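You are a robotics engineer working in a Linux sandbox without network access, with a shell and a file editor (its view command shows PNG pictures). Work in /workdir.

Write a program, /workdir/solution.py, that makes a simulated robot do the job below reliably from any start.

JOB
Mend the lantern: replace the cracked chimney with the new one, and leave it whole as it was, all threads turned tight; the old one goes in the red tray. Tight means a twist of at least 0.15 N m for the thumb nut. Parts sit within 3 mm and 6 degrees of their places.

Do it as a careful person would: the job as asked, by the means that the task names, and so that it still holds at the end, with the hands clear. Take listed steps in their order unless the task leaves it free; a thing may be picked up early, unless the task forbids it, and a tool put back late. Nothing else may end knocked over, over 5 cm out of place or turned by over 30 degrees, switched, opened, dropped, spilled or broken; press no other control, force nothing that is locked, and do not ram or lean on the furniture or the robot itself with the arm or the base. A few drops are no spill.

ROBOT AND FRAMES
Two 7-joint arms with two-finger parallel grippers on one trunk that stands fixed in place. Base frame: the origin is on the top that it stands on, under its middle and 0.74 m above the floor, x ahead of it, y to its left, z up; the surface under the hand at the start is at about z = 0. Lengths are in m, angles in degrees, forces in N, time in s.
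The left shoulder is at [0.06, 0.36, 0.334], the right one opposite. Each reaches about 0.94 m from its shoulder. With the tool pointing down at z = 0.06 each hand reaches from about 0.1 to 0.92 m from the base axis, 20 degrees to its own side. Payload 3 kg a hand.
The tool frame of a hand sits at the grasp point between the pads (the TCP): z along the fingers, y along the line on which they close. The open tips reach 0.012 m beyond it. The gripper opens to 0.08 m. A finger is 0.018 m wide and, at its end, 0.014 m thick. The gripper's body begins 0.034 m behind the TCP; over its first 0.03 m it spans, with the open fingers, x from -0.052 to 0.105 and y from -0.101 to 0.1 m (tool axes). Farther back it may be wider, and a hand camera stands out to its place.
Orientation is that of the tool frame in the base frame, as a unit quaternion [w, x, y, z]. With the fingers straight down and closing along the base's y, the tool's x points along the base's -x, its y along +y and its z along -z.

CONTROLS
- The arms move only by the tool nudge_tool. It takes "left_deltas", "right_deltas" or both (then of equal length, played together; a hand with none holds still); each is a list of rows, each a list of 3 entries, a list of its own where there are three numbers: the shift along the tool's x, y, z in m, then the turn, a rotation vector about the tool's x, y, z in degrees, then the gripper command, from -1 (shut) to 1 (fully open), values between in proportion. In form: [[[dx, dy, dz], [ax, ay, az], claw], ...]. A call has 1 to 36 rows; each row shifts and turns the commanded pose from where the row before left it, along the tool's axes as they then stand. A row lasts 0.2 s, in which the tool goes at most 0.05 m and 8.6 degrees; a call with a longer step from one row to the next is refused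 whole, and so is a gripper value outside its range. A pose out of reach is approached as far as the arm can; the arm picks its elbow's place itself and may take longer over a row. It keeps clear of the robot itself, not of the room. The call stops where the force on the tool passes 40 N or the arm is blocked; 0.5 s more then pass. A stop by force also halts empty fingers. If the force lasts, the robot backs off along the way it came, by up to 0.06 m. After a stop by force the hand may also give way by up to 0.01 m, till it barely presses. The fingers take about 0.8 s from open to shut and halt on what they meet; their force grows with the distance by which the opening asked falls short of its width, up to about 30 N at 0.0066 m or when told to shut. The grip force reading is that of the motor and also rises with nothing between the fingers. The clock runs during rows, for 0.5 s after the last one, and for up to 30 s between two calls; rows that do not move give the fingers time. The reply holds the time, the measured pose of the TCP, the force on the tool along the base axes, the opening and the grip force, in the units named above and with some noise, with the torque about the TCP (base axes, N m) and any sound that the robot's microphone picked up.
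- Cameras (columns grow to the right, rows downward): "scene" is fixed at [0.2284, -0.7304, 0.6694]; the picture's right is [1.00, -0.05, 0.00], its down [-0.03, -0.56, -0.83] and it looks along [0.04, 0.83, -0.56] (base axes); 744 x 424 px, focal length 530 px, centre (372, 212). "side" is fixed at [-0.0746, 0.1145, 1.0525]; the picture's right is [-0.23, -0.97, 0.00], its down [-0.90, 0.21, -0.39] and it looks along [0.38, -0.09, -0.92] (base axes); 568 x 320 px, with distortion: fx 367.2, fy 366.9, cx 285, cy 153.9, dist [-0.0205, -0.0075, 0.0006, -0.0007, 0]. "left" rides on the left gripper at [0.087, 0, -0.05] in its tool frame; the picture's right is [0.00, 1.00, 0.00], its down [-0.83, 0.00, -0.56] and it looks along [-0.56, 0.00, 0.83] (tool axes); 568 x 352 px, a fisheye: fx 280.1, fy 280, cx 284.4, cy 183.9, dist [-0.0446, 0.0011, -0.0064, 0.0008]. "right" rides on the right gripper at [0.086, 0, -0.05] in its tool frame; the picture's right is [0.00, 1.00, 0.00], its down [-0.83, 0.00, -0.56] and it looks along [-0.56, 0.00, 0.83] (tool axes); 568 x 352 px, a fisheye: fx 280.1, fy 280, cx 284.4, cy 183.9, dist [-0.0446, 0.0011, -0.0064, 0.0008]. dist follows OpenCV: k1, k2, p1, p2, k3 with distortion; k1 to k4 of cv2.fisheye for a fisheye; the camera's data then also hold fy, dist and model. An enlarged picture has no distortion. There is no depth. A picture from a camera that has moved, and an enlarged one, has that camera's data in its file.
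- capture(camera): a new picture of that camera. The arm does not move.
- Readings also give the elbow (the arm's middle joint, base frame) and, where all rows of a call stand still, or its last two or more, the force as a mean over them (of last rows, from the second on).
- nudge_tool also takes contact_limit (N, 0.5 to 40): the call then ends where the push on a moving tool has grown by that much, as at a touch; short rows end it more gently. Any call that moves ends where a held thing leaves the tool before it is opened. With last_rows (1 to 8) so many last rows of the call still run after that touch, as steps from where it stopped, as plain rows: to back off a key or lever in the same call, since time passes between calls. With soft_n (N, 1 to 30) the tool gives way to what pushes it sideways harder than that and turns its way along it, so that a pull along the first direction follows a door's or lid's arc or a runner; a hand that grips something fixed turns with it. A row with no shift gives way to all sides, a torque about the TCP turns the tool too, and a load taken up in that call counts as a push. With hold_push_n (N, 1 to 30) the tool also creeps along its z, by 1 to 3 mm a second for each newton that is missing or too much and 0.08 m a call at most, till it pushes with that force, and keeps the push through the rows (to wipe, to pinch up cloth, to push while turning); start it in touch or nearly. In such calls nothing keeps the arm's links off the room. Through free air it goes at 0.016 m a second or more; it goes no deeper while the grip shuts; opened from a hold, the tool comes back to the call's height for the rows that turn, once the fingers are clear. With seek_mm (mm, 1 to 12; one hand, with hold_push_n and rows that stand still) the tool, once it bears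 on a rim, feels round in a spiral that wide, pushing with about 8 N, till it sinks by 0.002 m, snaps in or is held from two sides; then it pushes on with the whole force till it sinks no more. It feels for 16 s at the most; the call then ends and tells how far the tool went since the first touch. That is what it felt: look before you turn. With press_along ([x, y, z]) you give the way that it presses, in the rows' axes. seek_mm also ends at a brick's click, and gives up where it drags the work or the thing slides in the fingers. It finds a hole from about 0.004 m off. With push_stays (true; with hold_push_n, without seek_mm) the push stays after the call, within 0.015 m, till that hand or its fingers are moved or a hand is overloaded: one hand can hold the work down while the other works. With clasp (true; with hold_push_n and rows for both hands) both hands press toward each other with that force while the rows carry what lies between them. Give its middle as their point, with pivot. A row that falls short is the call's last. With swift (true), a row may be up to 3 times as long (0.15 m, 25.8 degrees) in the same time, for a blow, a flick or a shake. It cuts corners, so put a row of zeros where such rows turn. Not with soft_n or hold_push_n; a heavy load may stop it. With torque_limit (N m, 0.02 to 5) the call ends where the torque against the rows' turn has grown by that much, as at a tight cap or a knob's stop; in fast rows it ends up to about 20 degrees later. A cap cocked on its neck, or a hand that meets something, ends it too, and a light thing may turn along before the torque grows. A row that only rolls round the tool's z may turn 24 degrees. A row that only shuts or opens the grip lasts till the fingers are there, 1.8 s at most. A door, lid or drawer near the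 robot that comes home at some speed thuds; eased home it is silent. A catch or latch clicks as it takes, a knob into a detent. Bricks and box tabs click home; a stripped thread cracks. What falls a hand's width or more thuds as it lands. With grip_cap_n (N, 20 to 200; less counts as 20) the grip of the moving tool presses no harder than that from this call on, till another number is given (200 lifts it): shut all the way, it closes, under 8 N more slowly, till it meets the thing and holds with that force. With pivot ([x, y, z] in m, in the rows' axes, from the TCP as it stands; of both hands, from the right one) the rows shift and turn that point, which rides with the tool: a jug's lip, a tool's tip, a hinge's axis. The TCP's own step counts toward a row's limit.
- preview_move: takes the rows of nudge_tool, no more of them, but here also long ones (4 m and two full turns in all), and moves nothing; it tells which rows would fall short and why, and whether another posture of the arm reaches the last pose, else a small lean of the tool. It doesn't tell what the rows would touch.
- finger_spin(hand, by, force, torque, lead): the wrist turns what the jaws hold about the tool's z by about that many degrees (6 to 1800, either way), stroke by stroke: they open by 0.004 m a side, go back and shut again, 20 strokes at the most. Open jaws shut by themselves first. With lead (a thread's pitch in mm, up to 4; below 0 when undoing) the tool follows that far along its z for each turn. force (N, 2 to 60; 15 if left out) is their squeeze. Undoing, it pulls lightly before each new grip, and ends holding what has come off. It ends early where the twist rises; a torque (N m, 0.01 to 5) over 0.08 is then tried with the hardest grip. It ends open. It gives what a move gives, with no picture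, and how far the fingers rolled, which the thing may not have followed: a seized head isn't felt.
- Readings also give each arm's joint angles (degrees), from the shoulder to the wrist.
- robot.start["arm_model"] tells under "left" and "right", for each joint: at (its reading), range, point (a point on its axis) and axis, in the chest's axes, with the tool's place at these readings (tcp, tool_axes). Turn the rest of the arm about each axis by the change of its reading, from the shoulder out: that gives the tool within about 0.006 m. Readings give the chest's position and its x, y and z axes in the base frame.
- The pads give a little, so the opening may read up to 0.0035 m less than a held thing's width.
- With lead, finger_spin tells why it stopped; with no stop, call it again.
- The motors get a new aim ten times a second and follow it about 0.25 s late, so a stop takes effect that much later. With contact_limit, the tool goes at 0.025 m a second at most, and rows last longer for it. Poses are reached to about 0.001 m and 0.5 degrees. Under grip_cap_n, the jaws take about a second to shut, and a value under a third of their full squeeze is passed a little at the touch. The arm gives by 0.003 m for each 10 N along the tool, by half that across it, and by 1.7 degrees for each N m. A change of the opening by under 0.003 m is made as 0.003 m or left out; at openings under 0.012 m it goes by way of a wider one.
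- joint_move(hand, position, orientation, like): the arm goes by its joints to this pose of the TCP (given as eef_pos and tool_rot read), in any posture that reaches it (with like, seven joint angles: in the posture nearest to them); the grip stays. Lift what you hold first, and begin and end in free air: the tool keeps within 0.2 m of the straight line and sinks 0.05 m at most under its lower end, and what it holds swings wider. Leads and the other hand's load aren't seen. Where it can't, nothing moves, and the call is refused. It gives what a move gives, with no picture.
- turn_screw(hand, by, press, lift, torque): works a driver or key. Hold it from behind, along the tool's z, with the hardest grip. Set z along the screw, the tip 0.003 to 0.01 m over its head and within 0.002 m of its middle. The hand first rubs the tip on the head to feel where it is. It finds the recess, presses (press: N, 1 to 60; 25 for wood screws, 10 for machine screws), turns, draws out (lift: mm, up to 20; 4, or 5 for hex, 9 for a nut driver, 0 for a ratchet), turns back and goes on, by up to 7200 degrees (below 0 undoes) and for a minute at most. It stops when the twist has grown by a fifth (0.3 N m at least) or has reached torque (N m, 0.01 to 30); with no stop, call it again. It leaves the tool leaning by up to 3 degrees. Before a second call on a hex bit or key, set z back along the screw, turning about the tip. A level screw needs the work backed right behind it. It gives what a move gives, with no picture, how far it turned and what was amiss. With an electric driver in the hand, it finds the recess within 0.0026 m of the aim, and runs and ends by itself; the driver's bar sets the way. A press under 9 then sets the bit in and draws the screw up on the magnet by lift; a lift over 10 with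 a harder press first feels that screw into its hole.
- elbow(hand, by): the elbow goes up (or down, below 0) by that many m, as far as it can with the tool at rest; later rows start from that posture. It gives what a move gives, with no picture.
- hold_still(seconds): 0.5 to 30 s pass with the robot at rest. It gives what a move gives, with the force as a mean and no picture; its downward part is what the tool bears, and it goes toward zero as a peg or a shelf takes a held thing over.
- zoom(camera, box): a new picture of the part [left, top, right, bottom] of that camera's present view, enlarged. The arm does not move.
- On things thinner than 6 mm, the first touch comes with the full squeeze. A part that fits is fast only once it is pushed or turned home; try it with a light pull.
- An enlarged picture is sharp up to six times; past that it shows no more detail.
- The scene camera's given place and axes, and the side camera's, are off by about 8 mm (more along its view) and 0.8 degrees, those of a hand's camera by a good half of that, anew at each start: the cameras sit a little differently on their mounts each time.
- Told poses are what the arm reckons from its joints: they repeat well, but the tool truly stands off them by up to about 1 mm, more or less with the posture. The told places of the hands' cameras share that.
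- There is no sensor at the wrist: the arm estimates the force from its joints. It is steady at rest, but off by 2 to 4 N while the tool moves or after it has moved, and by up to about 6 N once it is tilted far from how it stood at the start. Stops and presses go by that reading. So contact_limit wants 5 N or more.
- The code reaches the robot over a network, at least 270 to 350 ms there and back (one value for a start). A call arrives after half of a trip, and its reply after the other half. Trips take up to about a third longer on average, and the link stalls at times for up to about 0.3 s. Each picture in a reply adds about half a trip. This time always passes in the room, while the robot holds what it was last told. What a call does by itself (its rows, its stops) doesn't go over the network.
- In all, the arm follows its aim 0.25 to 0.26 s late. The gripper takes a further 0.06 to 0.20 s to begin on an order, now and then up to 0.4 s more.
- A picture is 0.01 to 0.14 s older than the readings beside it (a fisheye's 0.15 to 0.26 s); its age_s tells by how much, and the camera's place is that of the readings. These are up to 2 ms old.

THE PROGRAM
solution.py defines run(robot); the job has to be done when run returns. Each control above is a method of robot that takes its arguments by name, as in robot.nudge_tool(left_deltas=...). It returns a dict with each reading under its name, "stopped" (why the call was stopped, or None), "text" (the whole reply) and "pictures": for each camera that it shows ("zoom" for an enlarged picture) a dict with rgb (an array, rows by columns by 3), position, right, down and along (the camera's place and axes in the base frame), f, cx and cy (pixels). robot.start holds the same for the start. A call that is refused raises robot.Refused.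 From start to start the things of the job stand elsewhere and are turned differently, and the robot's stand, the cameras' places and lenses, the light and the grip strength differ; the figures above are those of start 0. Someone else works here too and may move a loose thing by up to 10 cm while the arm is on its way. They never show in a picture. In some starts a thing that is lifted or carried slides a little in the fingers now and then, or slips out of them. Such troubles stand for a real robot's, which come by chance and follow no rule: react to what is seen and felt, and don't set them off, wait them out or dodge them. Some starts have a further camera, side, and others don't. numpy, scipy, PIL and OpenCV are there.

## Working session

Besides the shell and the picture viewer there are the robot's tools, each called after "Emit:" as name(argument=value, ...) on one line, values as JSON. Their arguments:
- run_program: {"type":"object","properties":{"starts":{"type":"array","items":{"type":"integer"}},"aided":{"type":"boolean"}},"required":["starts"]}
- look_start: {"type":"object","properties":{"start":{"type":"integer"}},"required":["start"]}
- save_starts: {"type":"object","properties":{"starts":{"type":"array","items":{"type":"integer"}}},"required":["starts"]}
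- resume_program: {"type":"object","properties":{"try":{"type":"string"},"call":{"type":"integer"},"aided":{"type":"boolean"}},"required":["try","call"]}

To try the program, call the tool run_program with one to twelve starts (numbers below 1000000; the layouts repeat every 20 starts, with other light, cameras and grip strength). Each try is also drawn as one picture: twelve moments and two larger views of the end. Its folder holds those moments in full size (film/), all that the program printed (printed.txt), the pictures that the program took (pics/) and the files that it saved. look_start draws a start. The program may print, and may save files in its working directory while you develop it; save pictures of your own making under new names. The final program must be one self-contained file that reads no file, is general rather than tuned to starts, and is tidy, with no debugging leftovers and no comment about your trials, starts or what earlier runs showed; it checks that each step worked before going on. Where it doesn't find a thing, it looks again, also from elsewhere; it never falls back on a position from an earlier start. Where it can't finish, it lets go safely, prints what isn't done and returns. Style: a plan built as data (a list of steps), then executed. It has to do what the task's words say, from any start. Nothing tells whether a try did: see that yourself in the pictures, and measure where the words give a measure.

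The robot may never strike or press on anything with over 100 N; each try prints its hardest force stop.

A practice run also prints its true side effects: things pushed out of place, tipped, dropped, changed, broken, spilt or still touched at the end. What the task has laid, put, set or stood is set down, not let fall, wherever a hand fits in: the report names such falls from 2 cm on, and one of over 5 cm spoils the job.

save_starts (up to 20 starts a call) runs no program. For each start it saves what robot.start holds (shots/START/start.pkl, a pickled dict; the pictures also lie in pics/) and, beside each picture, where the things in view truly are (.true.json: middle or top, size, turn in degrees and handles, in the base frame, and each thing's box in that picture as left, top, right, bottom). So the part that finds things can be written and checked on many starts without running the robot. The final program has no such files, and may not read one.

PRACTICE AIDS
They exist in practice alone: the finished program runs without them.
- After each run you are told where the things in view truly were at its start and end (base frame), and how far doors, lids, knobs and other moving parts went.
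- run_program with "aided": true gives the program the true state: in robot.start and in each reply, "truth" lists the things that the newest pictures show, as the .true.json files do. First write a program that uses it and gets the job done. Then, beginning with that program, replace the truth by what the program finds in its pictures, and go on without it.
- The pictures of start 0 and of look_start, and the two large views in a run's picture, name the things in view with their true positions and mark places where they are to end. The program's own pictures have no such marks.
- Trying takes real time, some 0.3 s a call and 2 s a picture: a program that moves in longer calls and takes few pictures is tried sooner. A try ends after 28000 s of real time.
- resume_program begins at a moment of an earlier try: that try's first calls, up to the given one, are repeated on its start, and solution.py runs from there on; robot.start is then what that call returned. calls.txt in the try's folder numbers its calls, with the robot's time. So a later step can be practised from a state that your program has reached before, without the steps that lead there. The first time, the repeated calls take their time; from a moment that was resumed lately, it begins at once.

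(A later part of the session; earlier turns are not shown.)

```bash
cd /workdir && ls && wc -l src/*.py dev/*.py && cat build.sh && cat src/a_geom.py src/b_view.py src/c_shapes.py
```

```text
build.sh
dev
lg.sh
pics
runs
sh.py
sheet.py
shots
solution.py
src
src_020
start0
tab.py
v
    63 src/a_geom.py
    88 src/b_view.py
   138 src/c_shapes.py
   165 src/d_fit.py
    67 src/e_table.py
   240 src/f_arm.py
   268 src/g_bench.py
   259 src/h_job.py
    51 src/i_plan.py
    81 dev/base.py
    45 dev/common.py
    21 dev/e1.py
    31 dev/e2.py
    33 dev/e3.py
    30 dev/e4.py
    44 dev/e5.py
    29 dev/e6.py
    70 dev/harness.py
    46 dev/lib.py
    21 dev/pk.py
     9 dev/qs.py
    12 dev/show.py
    26 dev/stats.py
     4 dev/t10.py
    13 dev/t11.py
    21 dev/t12.py
    36 dev/t13.py
    19 dev/t14.py
     6 dev/t15.py
    14 dev/t16.py
    13 dev/t2.py
    11 dev/t3.py
    21 dev/t4.py
    13 dev/t5.py
    16 dev/t6.py
    24 dev/t7.py
    11 dev/t8.py
    22 dev/t9.py
    14 dev/t_cal.py
    16 dev/t_nut.py
     8 dev/t_scan.py
  2119 total
#!/bin/bash
# build.sh [final]
cd /workdir
if [ "$1" = final ]; then cat src/*.py > solution.py; else cat src/*.py dev/harness.py $@ > solution.py; fi
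python3 -m pyflakes solution.py 2>/dev/null; python3 -c "exec(open('solution.py').read())" && wc -l solution.py
import itertools
from collections import namedtuple
from contextlib import suppress

import cv2
import numpy as np
from scipy import ndimage
from scipy.spatial.transform import Rotation

MM = 0.001
UP = np.array([0.0, 0.0, 1.0])


class Trouble(Exception):
    """A step did not come out as it should."""


def require(condition, complaint):
    if not condition:
        raise Trouble(complaint)


# ---------------------------------------------------------------- geometry
# A pose is [x, y, z, yaw, pitch, roll] (m, degrees) of the middle of a part's underside.

def pose_at(xy, z, yaw=0.0):
    return np.array([xy[0], xy[1], z, yaw, 0.0, 0.0])


def axes_of(pose):
    return Rotation.from_euler("ZYX", pose[3:], degrees=True).as_matrix()


def placed(pose, points):
    return np.asarray(points) @ axes_of(pose).T + pose[:3]


def tilt_of(pose):
    return np.hypot(pose[4], pose[5])


def at(xy, z):
    return np.array([xy[0], xy[1], z], float)


def heading(angle):
    return np.stack([np.cos(np.radians(angle)), np.sin(np.radians(angle)), np.zeros_like(angle)], -1)


def bearing(vector):
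    return np.degrees(np.arctan2(vector[..., 1], vector[..., 0]))


def wrapped(angle, period=360.0):
    return (angle + period / 2) % period - period / 2


def apart(a, b):
    return np.hypot(a[..., 0] - b[..., 0], a[..., 1] - b[..., 1])


def ramp(value, low, high):
    return np.clip((value - low) / (high - low), 0.0, 1.0)


# ---------------------------------------------------------------- pictures

class Camera:
    """A camera as it was told. mount corrects it: a shift (m) and a turn (degrees) in its own axes."""

    def __init__(self, picture, mount=np.zeros(6)):
        self.picture = picture
        self.size = np.array(picture["rgb"].shape[1::-1])
        self.set_mount(mount)

    def set_mount(self, mount):
        told = np.column_stack([self.picture[key] for key in ("right", "down", "along")])
        self.eye = self.picture["position"] + told @ mount[:3]
        self.axes = told @ Rotation.from_rotvec(mount[3:], degrees=True).as_matrix()

    def project(self, points):
        cam = self.picture
        x, y, z = np.moveaxis((points - self.eye) @ self.axes, -1, 0)
        k = cam.get("dist")
        if cam.get("model") == "fisheye":
            r = np.hypot(x, y) + 1e-9
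            t = np.minimum(np.arctan2(r, z), 1.4)
            bend = t * (1 + k[0] * t**2 + k[1] * t**4 + k[2] * t**6 + k[3] * t**8) / r
            x, y = x * bend, y * bend
        else:
            x, y = x / np.maximum(z, 1e-3), y / np.maximum(z, 1e-3)
            if k is not None:
                r2 = np.minimum(x * x + y * y, 2.0)
                bend = 1 + k[0] * r2 + k[1] * r2**2 + k[4] * r2**3
                x, y = x * bend, y * bend
        return np.stack([cam["f"] * x + cam["cx"], cam.get("fy", cam["f"]) * y + cam["cy"]], -1)

    def shows(self, pixels, margin=2.0):
        return np.all((pixels > margin) & (pixels < self.size - 1 - margin), axis=-1)

    def scale(self, point):
        """Pixels to the metre at a point."""
        side = np.cross(point - self.eye, self.axes[:, 1])
        ends = self.project(np.array([point, point + MM * side / np.linalg.norm(side)]))
        return np.linalg.norm(ends[1] - ends[0]) / MM


class View(Camera):
    """A camera with its picture."""

    def __init__(self, picture, mount=np.zeros(6)):
        super().__init__(picture, mount)
        self.log = np.log(picture["rgb"].astype(np.float32) + 12)
        red, green, blue = cv2.split(self.log)
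        self.tones = cv2.merge([(red + green + blue) / 3, 1.2 * (red - green), 0.8 * (green - blue)])

    def smooth(self, sigma):
        return cv2.GaussianBlur(self.tones, (0, 0), sigma)

    def grain(self, sigma):
        """Edge directions as (cos 2a, sin 2a), fading where there is no edge."""
        tones = self.smooth(sigma)
        gx, gy = (cv2.Sobel(tones, cv2.CV_32F, *d, scale=sigma / 8) for d in ((1, 0), (0, 1)))
        xx, yy, xy = (gx * gx).sum(-1), (gy * gy).sum(-1), (gx * gy).sum(-1)
        return cv2.merge([xx - yy, 2 * xy]) / (xx + yy + 0.04**2)[..., None]

    def colour(self, name):
        """How well each pixel fits the named colour, from 0 to 1."""
        red, green, blue = cv2.split(cv2.GaussianBlur(self.log, (0, 0), 0.7))
        warm, yellow = red - green, green - blue
        if name == "green":
            return ramp(-warm, -0.02, 0.1) * ramp(yellow, 0.05, 0.13)
        if name == "red":
            return ramp(warm - yellow, 0.1, 0.3) * ramp(warm, 0.3, 0.45)
        if name == "wood":
            return (ramp(warm, 0.06, 0.13) * ramp(yellow, 0.22, 0.3) * ramp(warm - yellow, 0.1, 0.0)
                    * ramp(yellow, 0.85, 0.7) * ramp(green, 3.9, 4.2))
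        if name == "not wood":
            return 1 - self.colour("wood")
        if name == "dark":
            return ramp(red, 4.85, 4.55) * ramp(warm, 0.2, 0.08)
        window = {"pale": 21, "milky": 151, "brass": 45}[name]
        around = np.log(cv2.medianBlur(np.ascontiguousarray(self.picture["rgb"]), window) + np.float32(12))
        if name == "brass":
            return ramp(np.abs(self.log - around).max(-1), 0.08, 0.25) * ramp(yellow, 0.05, 0.15)
        return ramp(blue - around[..., 2], 0.04, 0.25 if name == "pale" else 0.5)


def sample(image, pixels):
    """Reads an image at a 2-d array of pixel positions."""
    return cv2.remap(image, pixels.astype(np.float32), None, cv2.INTER_LINEAR)


# ---------------------------------------------------------------- outlines of the parts
# An outline takes the camera's place in the part's frame and gives edge points with their directions.

PLATE = (0.072, 0.035, 0.004)   # the hood's plate: half length, half width, thickness
STUD_X = 0.056                  # from the lantern's middle to each stud
NUT_R, NUT_H = 0.012, 0.014
GLASS_R, GLASS_H, RIM_R = 0.0276, 0.123, 0.0015
# Heights in the whole lantern.
GLASS_Z, COLLAR_Z, HOOD_Z, NUT_Z, STUD_Z = 0.018, 0.0288, 0.142, 0.146, 0.153


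def joined(*curves):
    return np.vstack([c[0] for c in curves]), np.vstack([c[1] for c in curves])


def kept(curve, keep):
    return curve[0][keep], curve[1][keep]


def line(start, end, count):
    start, end = np.array(start, float), np.array(end, float)
    return np.linspace(start, end, count), np.tile((end - start) / np.linalg.norm(end - start), (count, 1))


def circle(radius, z, count, x=0.0):
    a = (np.arange(count) + 0.5) * 2 * np.pi / count
    return (np.column_stack([x + radius * np.cos(a), radius * np.sin(a), np.full(count, z)]),
            np.column_stack([-np.sin(a), np.cos(a), np.zeros(count)]))


def near_half(curve, eye):
    """The part of a circle on a round body that faces the camera."""
    points = curve[0]
    return kept(curve, ((points - points.mean(0)) * (eye - points))[:, :2].sum(1) > 0)


def rod(curve, radius, eye):
    """The two borders of a round rod that runs along the curve."""
    points, tangents = curve
    across = np.cross(tangents, points - eye)
    across *= radius / (np.linalg.norm(across, axis=1, keepdims=True) + 1e-12)
    return joined((points + across, tangents), (points - across, tangents))


def slab(half_x, half_y, low, high, eye, corner, pitch):
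    """A flat box's border: its lower edge where the side faces the camera, else its upper edge."""
    sides = []
    for axis, sign in itertools.product((0, 1), (1, -1)):
        out, run = ((half_x, half_y), (half_y, half_x))[axis]
        z = low if sign * eye[axis] > out else high
        ends = [np.r_[np.roll([sign * out, s * (run - corner)], axis), z] for s in (-1, 1)]
        sides.append(line(*ends, int(2 * run / pitch)))
    return joined(*sides)


def hood_outline(eye):
    return joined(slab(PLATE[0], PLATE[1], 0.0, PLATE[2], eye, 2 * MM, 2 * MM),
                  circle(0.0192, 0.0345, 36), near_half(circle(0.027, PLATE[2], 36), eye))


def stud_outline(eye, x=0.0):
    """A stud's tip and shank, from the nut's seat up."""
    return joined(circle(0.002, STUD_Z - NUT_Z, 24, x), rod(line([x, 0, 1 * MM], [x, 0, 5 * MM], 10), 0.003, eye))


def studs_outline(eye):
    return joined(stud_outline(eye, -STUD_X), stud_outline(eye, STUD_X))


def foot_outline(eye):
    curves = [slab(0.075, 0.0497, 0.002, 0.016, eye, 8 * MM, 4 * MM),
              circle(0.0361, COLLAR_Z, 60), circle(0.0321, COLLAR_Z, 60)]
    for x in (-STUD_X, STUD_X):
        curves += [circle(0.002, STUD_Z, 12, x), rod(line([x, 0, 0.144], [x, 0, 0.151], 7), 0.003, eye),
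                   rod(line([x, 0, 0.11], [x, 0, 0.14], 7), 0.0054, eye)]
    return joined(*curves)


def nut_outline(eye):
    return joined(circle(0.01051, NUT_H, 96), near_half(circle(NUT_R, NUT_H - 1.2 * MM, 96), eye),
                  rod(line(3 * MM * UP, 12 * MM * UP, 12), NUT_R + 0.15 * MM, eye))


def top_rim_outline(eye):
    return rod(circle(GLASS_R, GLASS_H - RIM_R, 72), RIM_R, eye)


def bottom_rim_outline(eye):
    return rod(circle(GLASS_R, RIM_R, 72), RIM_R, eye)


def lying_outline(eye):
    """A chimney on its side, along x."""
    middle, half = (GLASS_R + RIM_R) * UP, GLASS_H / 2 - RIM_R
    rims = joined(circle(GLASS_R, -half, 48), circle(GLASS_R, half, 48))
    return joined(rod((rims[0][:, ::-1] + middle, rims[1][:, ::-1]), RIM_R, eye),
                  rod(line(middle - [0.055, 0, 0], middle + [0.055, 0, 0], 48), GLASS_R + 0.8 * MM, eye))


# cell: the grain of the search for the outline; sure: the least share of it that has to lie on edges.
Shape = namedtuple("Shape", "outline cell sure")
# A patch is a flat area of one colour: its height on the part and its signed distance from the border.
Patch = namedtuple("Patch", "colour z distance margin")
# How a part is held: the TCP's height on it, the opening beforehand, the opening on it, the squeeze (N),
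# and the shape that shows where it hangs.
Grip = namedtuple("Grip", "z opening width squeeze shape")
# period: the turn after which it looks the same (0 if round); radius: the room that it takes up.
Kind = namedtuple("Kind", "shape patches period radius grip", defaults=[None])


def box_patch(colour, z, half_x, half_y):
    return Patch(colour, z, lambda u, v: np.maximum(abs(u) - half_x, abs(v) - half_y), 0.016)


def ring_patch(colour, z, radius, half_width, margin):
    return Patch(colour, z, lambda u, v: abs(np.hypot(u, v) - radius) - half_width, margin)


HOOD_SHAPE = Shape(hood_outline, 2 * MM, 0.3)
NUT_SHAPE = Shape(nut_outline, 0.7 * MM, 0.55)
STUD_SHAPE = Shape(stud_outline, 0.5 * MM, 0.55)
STUDS_SHAPE = Shape(studs_outline, 0.6 * MM, 0.5)
PLATE_PATCH = box_patch("green", PLATE[2], *PLATE[:2])

LANTERN = Kind(HOOD_SHAPE, [PLATE_PATCH, box_patch("not wood", 0.01 - HOOD_Z, 0.075, 0.05)], period=180, radius=0.08)
HOOD = Kind(HOOD_SHAPE, [PLATE_PATCH], period=180, radius=0.08, grip=Grip(0.065, 0.024, 0.0038, 200, HOOD_SHAPE))
FOOT = Kind(Shape(foot_outline, 2 * MM, 0.3), [box_patch(colour, 0.012, 0.075, 0.05) for colour in ("dark", "not wood")],
            period=180, radius=0.08)
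NUT = Kind(NUT_SHAPE, [ring_patch("brass", 0.012, 0.0, 0.012, 0.012)],
           period=0, radius=0.012, grip=Grip(0.015, 0.032, 0.0227, 200, NUT_SHAPE))
CHIMNEY = Kind(Shape(top_rim_outline, 1.2 * MM, 0.3),
               [ring_patch("pale", z, GLASS_R, 0.002, 0.008) for z in (GLASS_H - RIM_R,) * 2 + (RIM_R,)],
               period=0, radius=0.03, grip=Grip(0.109, 0.08, 0.0573, 23, Shape(bottom_rim_outline, 1.2 * MM, 0.3)))
LYING_CHIMNEY = Kind(Shape(lying_outline, 1.5 * MM, 0.3), [box_patch("milky", 0.03, GLASS_H / 2 + 0.003, 0.029)],
                     period=180, radius=0.065, grip=CHIMNEY.grip)
TRAY = Kind(None, [box_patch("red", 0.02, 0.085, 0.085)], period=90, radius=0.03)
```

```bash
cd /workdir && cat src/d_fit.py src/e_table.py
```

```text
# ---------------------------------------------------------------- fitting outlines

Match = namedtuple("Match", "view points pixels normals weights scale")
Fit = namedtuple("Fit", "pose quality match")


class Slack(namedtuple("Slack", "reach rise turn lean", defaults=[0.0, 0.0])):
    """How far a pose may be from its guess: sideways and in height (m), in yaw and in lean (degrees)."""

    def spread(self):
        return np.array([self.reach, self.reach, self.rise, self.turn, self.lean, self.lean])


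def outline_in(view, shape, pose):
    """The shape's outline as this camera sees it: points on the part, their pixels and normals."""
    points, tangents = shape.outline((view.eye - pose[:3]) @ axes_of(pose))
    pixels = view.project(placed(pose, points))
    along = view.project(placed(pose, points + 0.1 * MM * tangents)) - pixels
    along /= np.linalg.norm(along, axis=1, keepdims=True) + 1e-12
    return points, pixels, along[:, ::-1] * [1, -1]


def search(view, shape, pose, slack):
    """The pose on a grid around the given one whose outline best follows the edges."""
    def steps(span, step):
        count = int(round(span / step))
        return np.arange(-count, count + 1) * step

    def agreement(turned):
        points, _, normals = outline_in(view, shape, turned)
        nx, ny = normals[::2].T
        seen = sample(grain, view.project(placed(turned, points[::2]) + shifts[:, None]))
        return (seen[..., 0] * (nx * nx - ny * ny) + seen[..., 1] * 2 * nx * ny).mean(1)

    grain = view.grain(max(1.0, 0.5 * shape.cell * view.scale(pose[:3])))
    ray = view.eye - placed(pose, outline_in(view, shape, pose)[0].mean(0))
    sideways = steps(slack.reach, shape.cell)
    shifts = np.array(list(itertools.product(sideways, sideways, steps(slack.rise, 3 * shape.cell))))
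    shifts = shifts @ np.array([[1, 0, 0], [0, 1, 0], ray / ray[2]])
    turns = [pose + [0, 0, 0, yaw, 0, 0] for yaw in steps(slack.turn, np.degrees(shape.cell / 0.07))]
    scores = np.array([agreement(turned) for turned in turns])
    best_turn, best_shift = np.unravel_index(scores.argmax(), scores.shape)
    return turns[best_turn] + np.r_[shifts[best_shift], 0, 0, 0]


def match_edges(view, shape, pose, reach):
    """Pairs each point of the outline with the clearest edge within reach of it."""
    points, pixels, normals = outline_in(view, shape, pose)
    scale = view.scale(placed(pose, points.mean(0)))
    step = max(reach * scale / 5, 0.6)
    offsets = np.arange(-7, 8) * step
    tones = sample(view.smooth(max(0.8, step)), pixels[:, None] + offsets[:, None] * normals[:, None])
    edge = np.linalg.norm(tones[:, 2:] - tones[:, :-2], axis=-1)
    before, here, after = edge[:, :-2], edge[:, 1:-1], edge[:, 2:]
    merit = here * ((here >= before) & (here > after)) * np.exp(-0.5 * (np.arange(-5, 6) / 3.0) ** 2)
    pick = np.arange(len(points)), merit.argmax(1)
    fine = 0.5 * (before[pick] - after[pick]) / np.minimum(before[pick] - 2 * here[pick] + after[pick], -1e-6)
    found = pixels + ((pick[1] - 5 + np.clip(fine, -1, 1)) * step)[:, None] * normals
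    weights = ramp(here[pick], 0.02, 0.12) * (merit[pick] > 0) * view.shows(pixels, 7 * step)
    return Match(view, points, found, normals, weights, scale)


def misfits(matches, pose):
    """How far (m) each matched edge lies from the outline."""
    return np.concatenate([((m.view.project(placed(pose, m.points)) - m.pixels) * m.normals).sum(1) / m.scale
                           for m in matches])


def least_squares(residuals, weights, guess, prior, spread, tolerances):
    """Robust Gauss-Newton; each unknown is held to its prior by its spread, or fixed if that is 0."""
    free = np.flatnonzero(spread)
    x = np.array(guess, float)
    for tolerance in tolerances:
        r = residuals(x)
        slopes = np.column_stack([(residuals(x + 1e-3 * spread * (np.arange(len(x)) == i)) - r) / 1e-3 for i in free])
        w = weights / (1 + (r / tolerance) ** 2) ** 2 / max(2 * tolerance, 0.4 * MM) ** 2
        normal = slopes.T @ (slopes * w[:, None]) + np.eye(len(free))
        x[free] -= spread[free] * np.linalg.solve(normal, slopes.T @ (w * r) + (x - prior)[free] / spread[free])
    return x


def quality_of(match, pose):
    """The share of the outline that lies on an edge, for the direction in which it is least."""
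    on_edge = match.weights * (np.abs(misfits([match], pose)) < max(0.35 * MM, 0.8 / match.scale))
    counted = match.normals * np.where(match.view.shows(match.pixels), 1.0, 0.5)[:, None]
    ratio = np.linalg.solve(counted.T @ counted, match.normals.T @ (match.normals * on_edge[:, None]))
    return np.linalg.eigvals(ratio).real.min()


def measure(view, shape, guess, slack):
    """Draws the shape's outline onto the edges of a view, looking less far each round."""
    pose = prior = search(view, shape, guess, slack)
    for reach in np.geomspace((1.5 + 0.3 * slack.lean) * shape.cell, 0.7 * MM, 4 + int(slack.lean / 2)):
        match = match_edges(view, shape, pose, reach)
        pose = least_squares(lambda p: misfits([match], p), match.weights, pose, prior, slack.spread(),
                             [0.8 * reach, 0.5 * reach, 0.5 * reach])
    return Fit(pose, quality_of(match, pose), match)


def agreed(fits, slack):
    """The pose that best suits the fits to several views."""
    matches = [fit.match for fit in fits]
    weights = np.concatenate([fit.match.weights * (abs(misfits([fit.match], fit.pose)) < 0.5 * MM) for fit in fits])
    return least_squares(lambda p: misfits(matches, p), weights, fits[0].pose, fits[0].pose, 4 * slack.spread(), [2 * MM] * 2)


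def fit_mount(matches, pose, mount):
    """The camera's true place on the hand, from several views of a part that stood level at a known height."""
    def residuals(x):
        for m in matches:
            m.view.set_mount(x[6:])
        return misfits(matches, x[:6])

    spread = np.array([0.05, 0.05, 0.7 * MM, 10, 0.15, 0.15, 6 * MM, 6 * MM, 6 * MM, 0.7, 0.7, 0.7])
    weights = np.concatenate([m.weights for m in matches])
    x = least_squares(residuals, weights, np.r_[pose, mount], np.r_[pose, np.zeros(6)], spread,
                      np.array([20, 5, 2, 1, 0.5, 0.4, 0.4, 0.4]) * MM)
    residuals(x)
    return x[:6], x[6:]


# ---------------------------------------------------------------- searching by colour

def flattened(view, image, xs, ys, z):
    """The image as it falls on the level plane at height z; 0 where the picture ends."""
    points = np.stack(np.broadcast_arrays(xs[:, None], ys[None], z), -1)
    pixels = view.project(points)
    return sample(image, pixels) * view.shows(pixels)


def stencil(patch, yaw, cell):
    """Weights that give 1 on the patch's colour with none of it around, and 0 on an even area."""
    span = np.arange(-int(0.145 / cell), int(0.145 / cell) + 1) * cell
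    c, s, _ = heading(yaw)
    distance = patch.distance(c * span[:, None] + s * span, c * span - s * span[:, None])
    inside = ramp(distance, cell / 2, -cell / 2)
    around = (distance > cell) * (distance < patch.margin)
    return (inside / inside.sum() - around / around.sum()).astype(np.float32)


def scan(views, kind, z, middle, reach, count=5):
    """The likeliest poses of a kind of thing that stands at height z within reach of the middle."""
    cell = 2.5 * MM
    xs, ys = (np.arange(c - r - 0.1, c + r + 0.1, cell) for c, r in zip(middle[:2], np.broadcast_to(reach, 2)))
    yaws = np.arange(0, max(kind.period, 1), 10)
    stencils = [[stencil(patch, yaw, cell) for patch in kind.patches] for yaw in yaws]
    scores = []
    for view in views:
        flats = [flattened(view, view.colour(p.colour), xs, ys, z + p.z) for p in kind.patches]
        scores.append([np.mean([cv2.filter2D(f, -1, s, borderType=cv2.BORDER_CONSTANT)
                                for f, s in zip(flats, turned)], 0) for turned in stencils])
    scores = np.clip(scores, 0, None)
    if len(views) > 1:
        scores = ndimage.maximum_filter(scores, (1, 1, 7, 7)) + 0.2 * scores
    scores = scores.mean(0)
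    border = int(0.1 / cell)
    open_to = np.pad(np.ones((len(xs) - 2 * border, len(ys) - 2 * border), bool), border)
    found = []
    for _ in range(count):
        k, i, j = np.unravel_index((scores * open_to).argmax(), scores.shape)
        found.append((pose_at((xs[i], ys[j]), z, yaws[k]), scores[k, i, j]))
        open_to &= np.hypot(xs[:, None] - xs[i], ys - ys[j]) > min(2 * kind.radius, 0.05)
    return found


# ---------------------------------------------------------------- room on the table

class Table:
    """A map of the table: where a camera sees the wood, nothing stands in its line of sight.

    The things that the job moves about are passed to its methods as others.
    """

    CELL = 0.01
    XS, YS = np.arange(-0.1, 1.0, CELL), np.arange(-0.8, 0.8, CELL)

    def __init__(self, views):
        def shown(z, *colours):
            flats = [flattened(view, view.colour(colour), self.XS, self.YS, z) for view in views for colour in colours]
            return ndimage.binary_opening(np.max(flats, 0) > 0.5, iterations=2)

        def distance_from(cells):
            return ndimage.distance_transform_edt(~cells) * self.CELL

        bare = shown(0.0, "wood")
        hidden = ~bare & ~shown(0.09, "wood", "red")
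        solid = ndimage.binary_propagation(ndimage.binary_erosion(hidden, iterations=5, border_value=1), mask=hidden)
        overhanging = ~shown(0.18, "wood", "red") & (distance_from(solid) < 0.06)
        self.from_edge, self.from_tall = distance_from(~bare), distance_from(solid | overhanging)
        self.cells = np.stack(np.broadcast_arrays(self.XS[:, None], self.YS, 0.0), -1)

    def give_up(self, spot):
        """Marks a spot that turned out not to be bare."""
        self.from_edge = np.minimum(self.from_edge, apart(self.cells, spot) - 0.03)

    def room(self, points, others=()):
        """How far each point is from anything tall."""
        index = np.moveaxis(points - self.cells[0, 0], -1, 0)[:2] / self.CELL
        gaps = [apart(points, thing.pose) - thing.kind.radius for thing in others if thing.kind is not NUT]
        return np.min([ndimage.map_coordinates(self.from_tall, index, order=1), *gaps], 0)

    def room_along(self, start, end):
        return self.room(np.linspace(start[:3], end[:3], 20)).min()

    def hand_room(self, points, yaws, others):
        """The gap between anything tall and the gripper's two ends, its camera and its front."""
        corners = ((0, 0.02), (90, 0.07), (180, 0.07), (270, 0.07))
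        return np.min([self.room(points + out * heading(yaws + turn), others) for turn, out in corners], 0) - 0.04

    def free_spot(self, arm, radius, others, near, taker=None):
        """A bare spot with room for a thing, the hand and the wrist, where the taker can get at it as well.

        Gives the room to spare, the spot and the hand's yaw.
        """
        taker = taker or arm
        nearest, farthest = (0.44, 0.66) if arm.tilt else (0.31, 0.73)
        reach, takers_reach = apart(self.cells, arm.shoulder) + 1e-6, apart(self.cells, taker.shoulder)
        back = (arm.shoulder - self.cells) * [1, 1, 0] / reach[..., None]
        turns = np.arange(-90, 91, 15)[:, None, None]
        yaws = arm.easy_yaw(self.cells) + turns
        limits = [self.from_edge - radius - 0.03, reach - nearest, farthest - reach, takers_reach - 0.31, 0.73 - takers_reach,
                  self.cells[..., 0] - 0.18, self.cells[..., 1] * taker.side + 0.15,
                  *(apart(self.cells, thing.pose) - thing.kind.radius - radius - 0.05 for thing in others),
                  *(self.room(self.cells + length * back, others) - 0.06 for length in (0.1, 0.17))]
        behind = (0.0, 0.08, 0.16) if arm.tilt else (0.0,)
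        hand = [self.hand_room(self.cells - length * heading(yaws), yaws, others) for length in behind]
        spare = np.minimum(np.min(limits, 0), np.min(hand, 0))
        merit = np.minimum(spare, 0.05) - 0.03 * apart(self.cells, near) - 5e-5 * abs(turns)
        best = np.unravel_index(merit.argmax(), merit.shape)
        return spare[best], self.cells[best[1:]], yaws[best]
```

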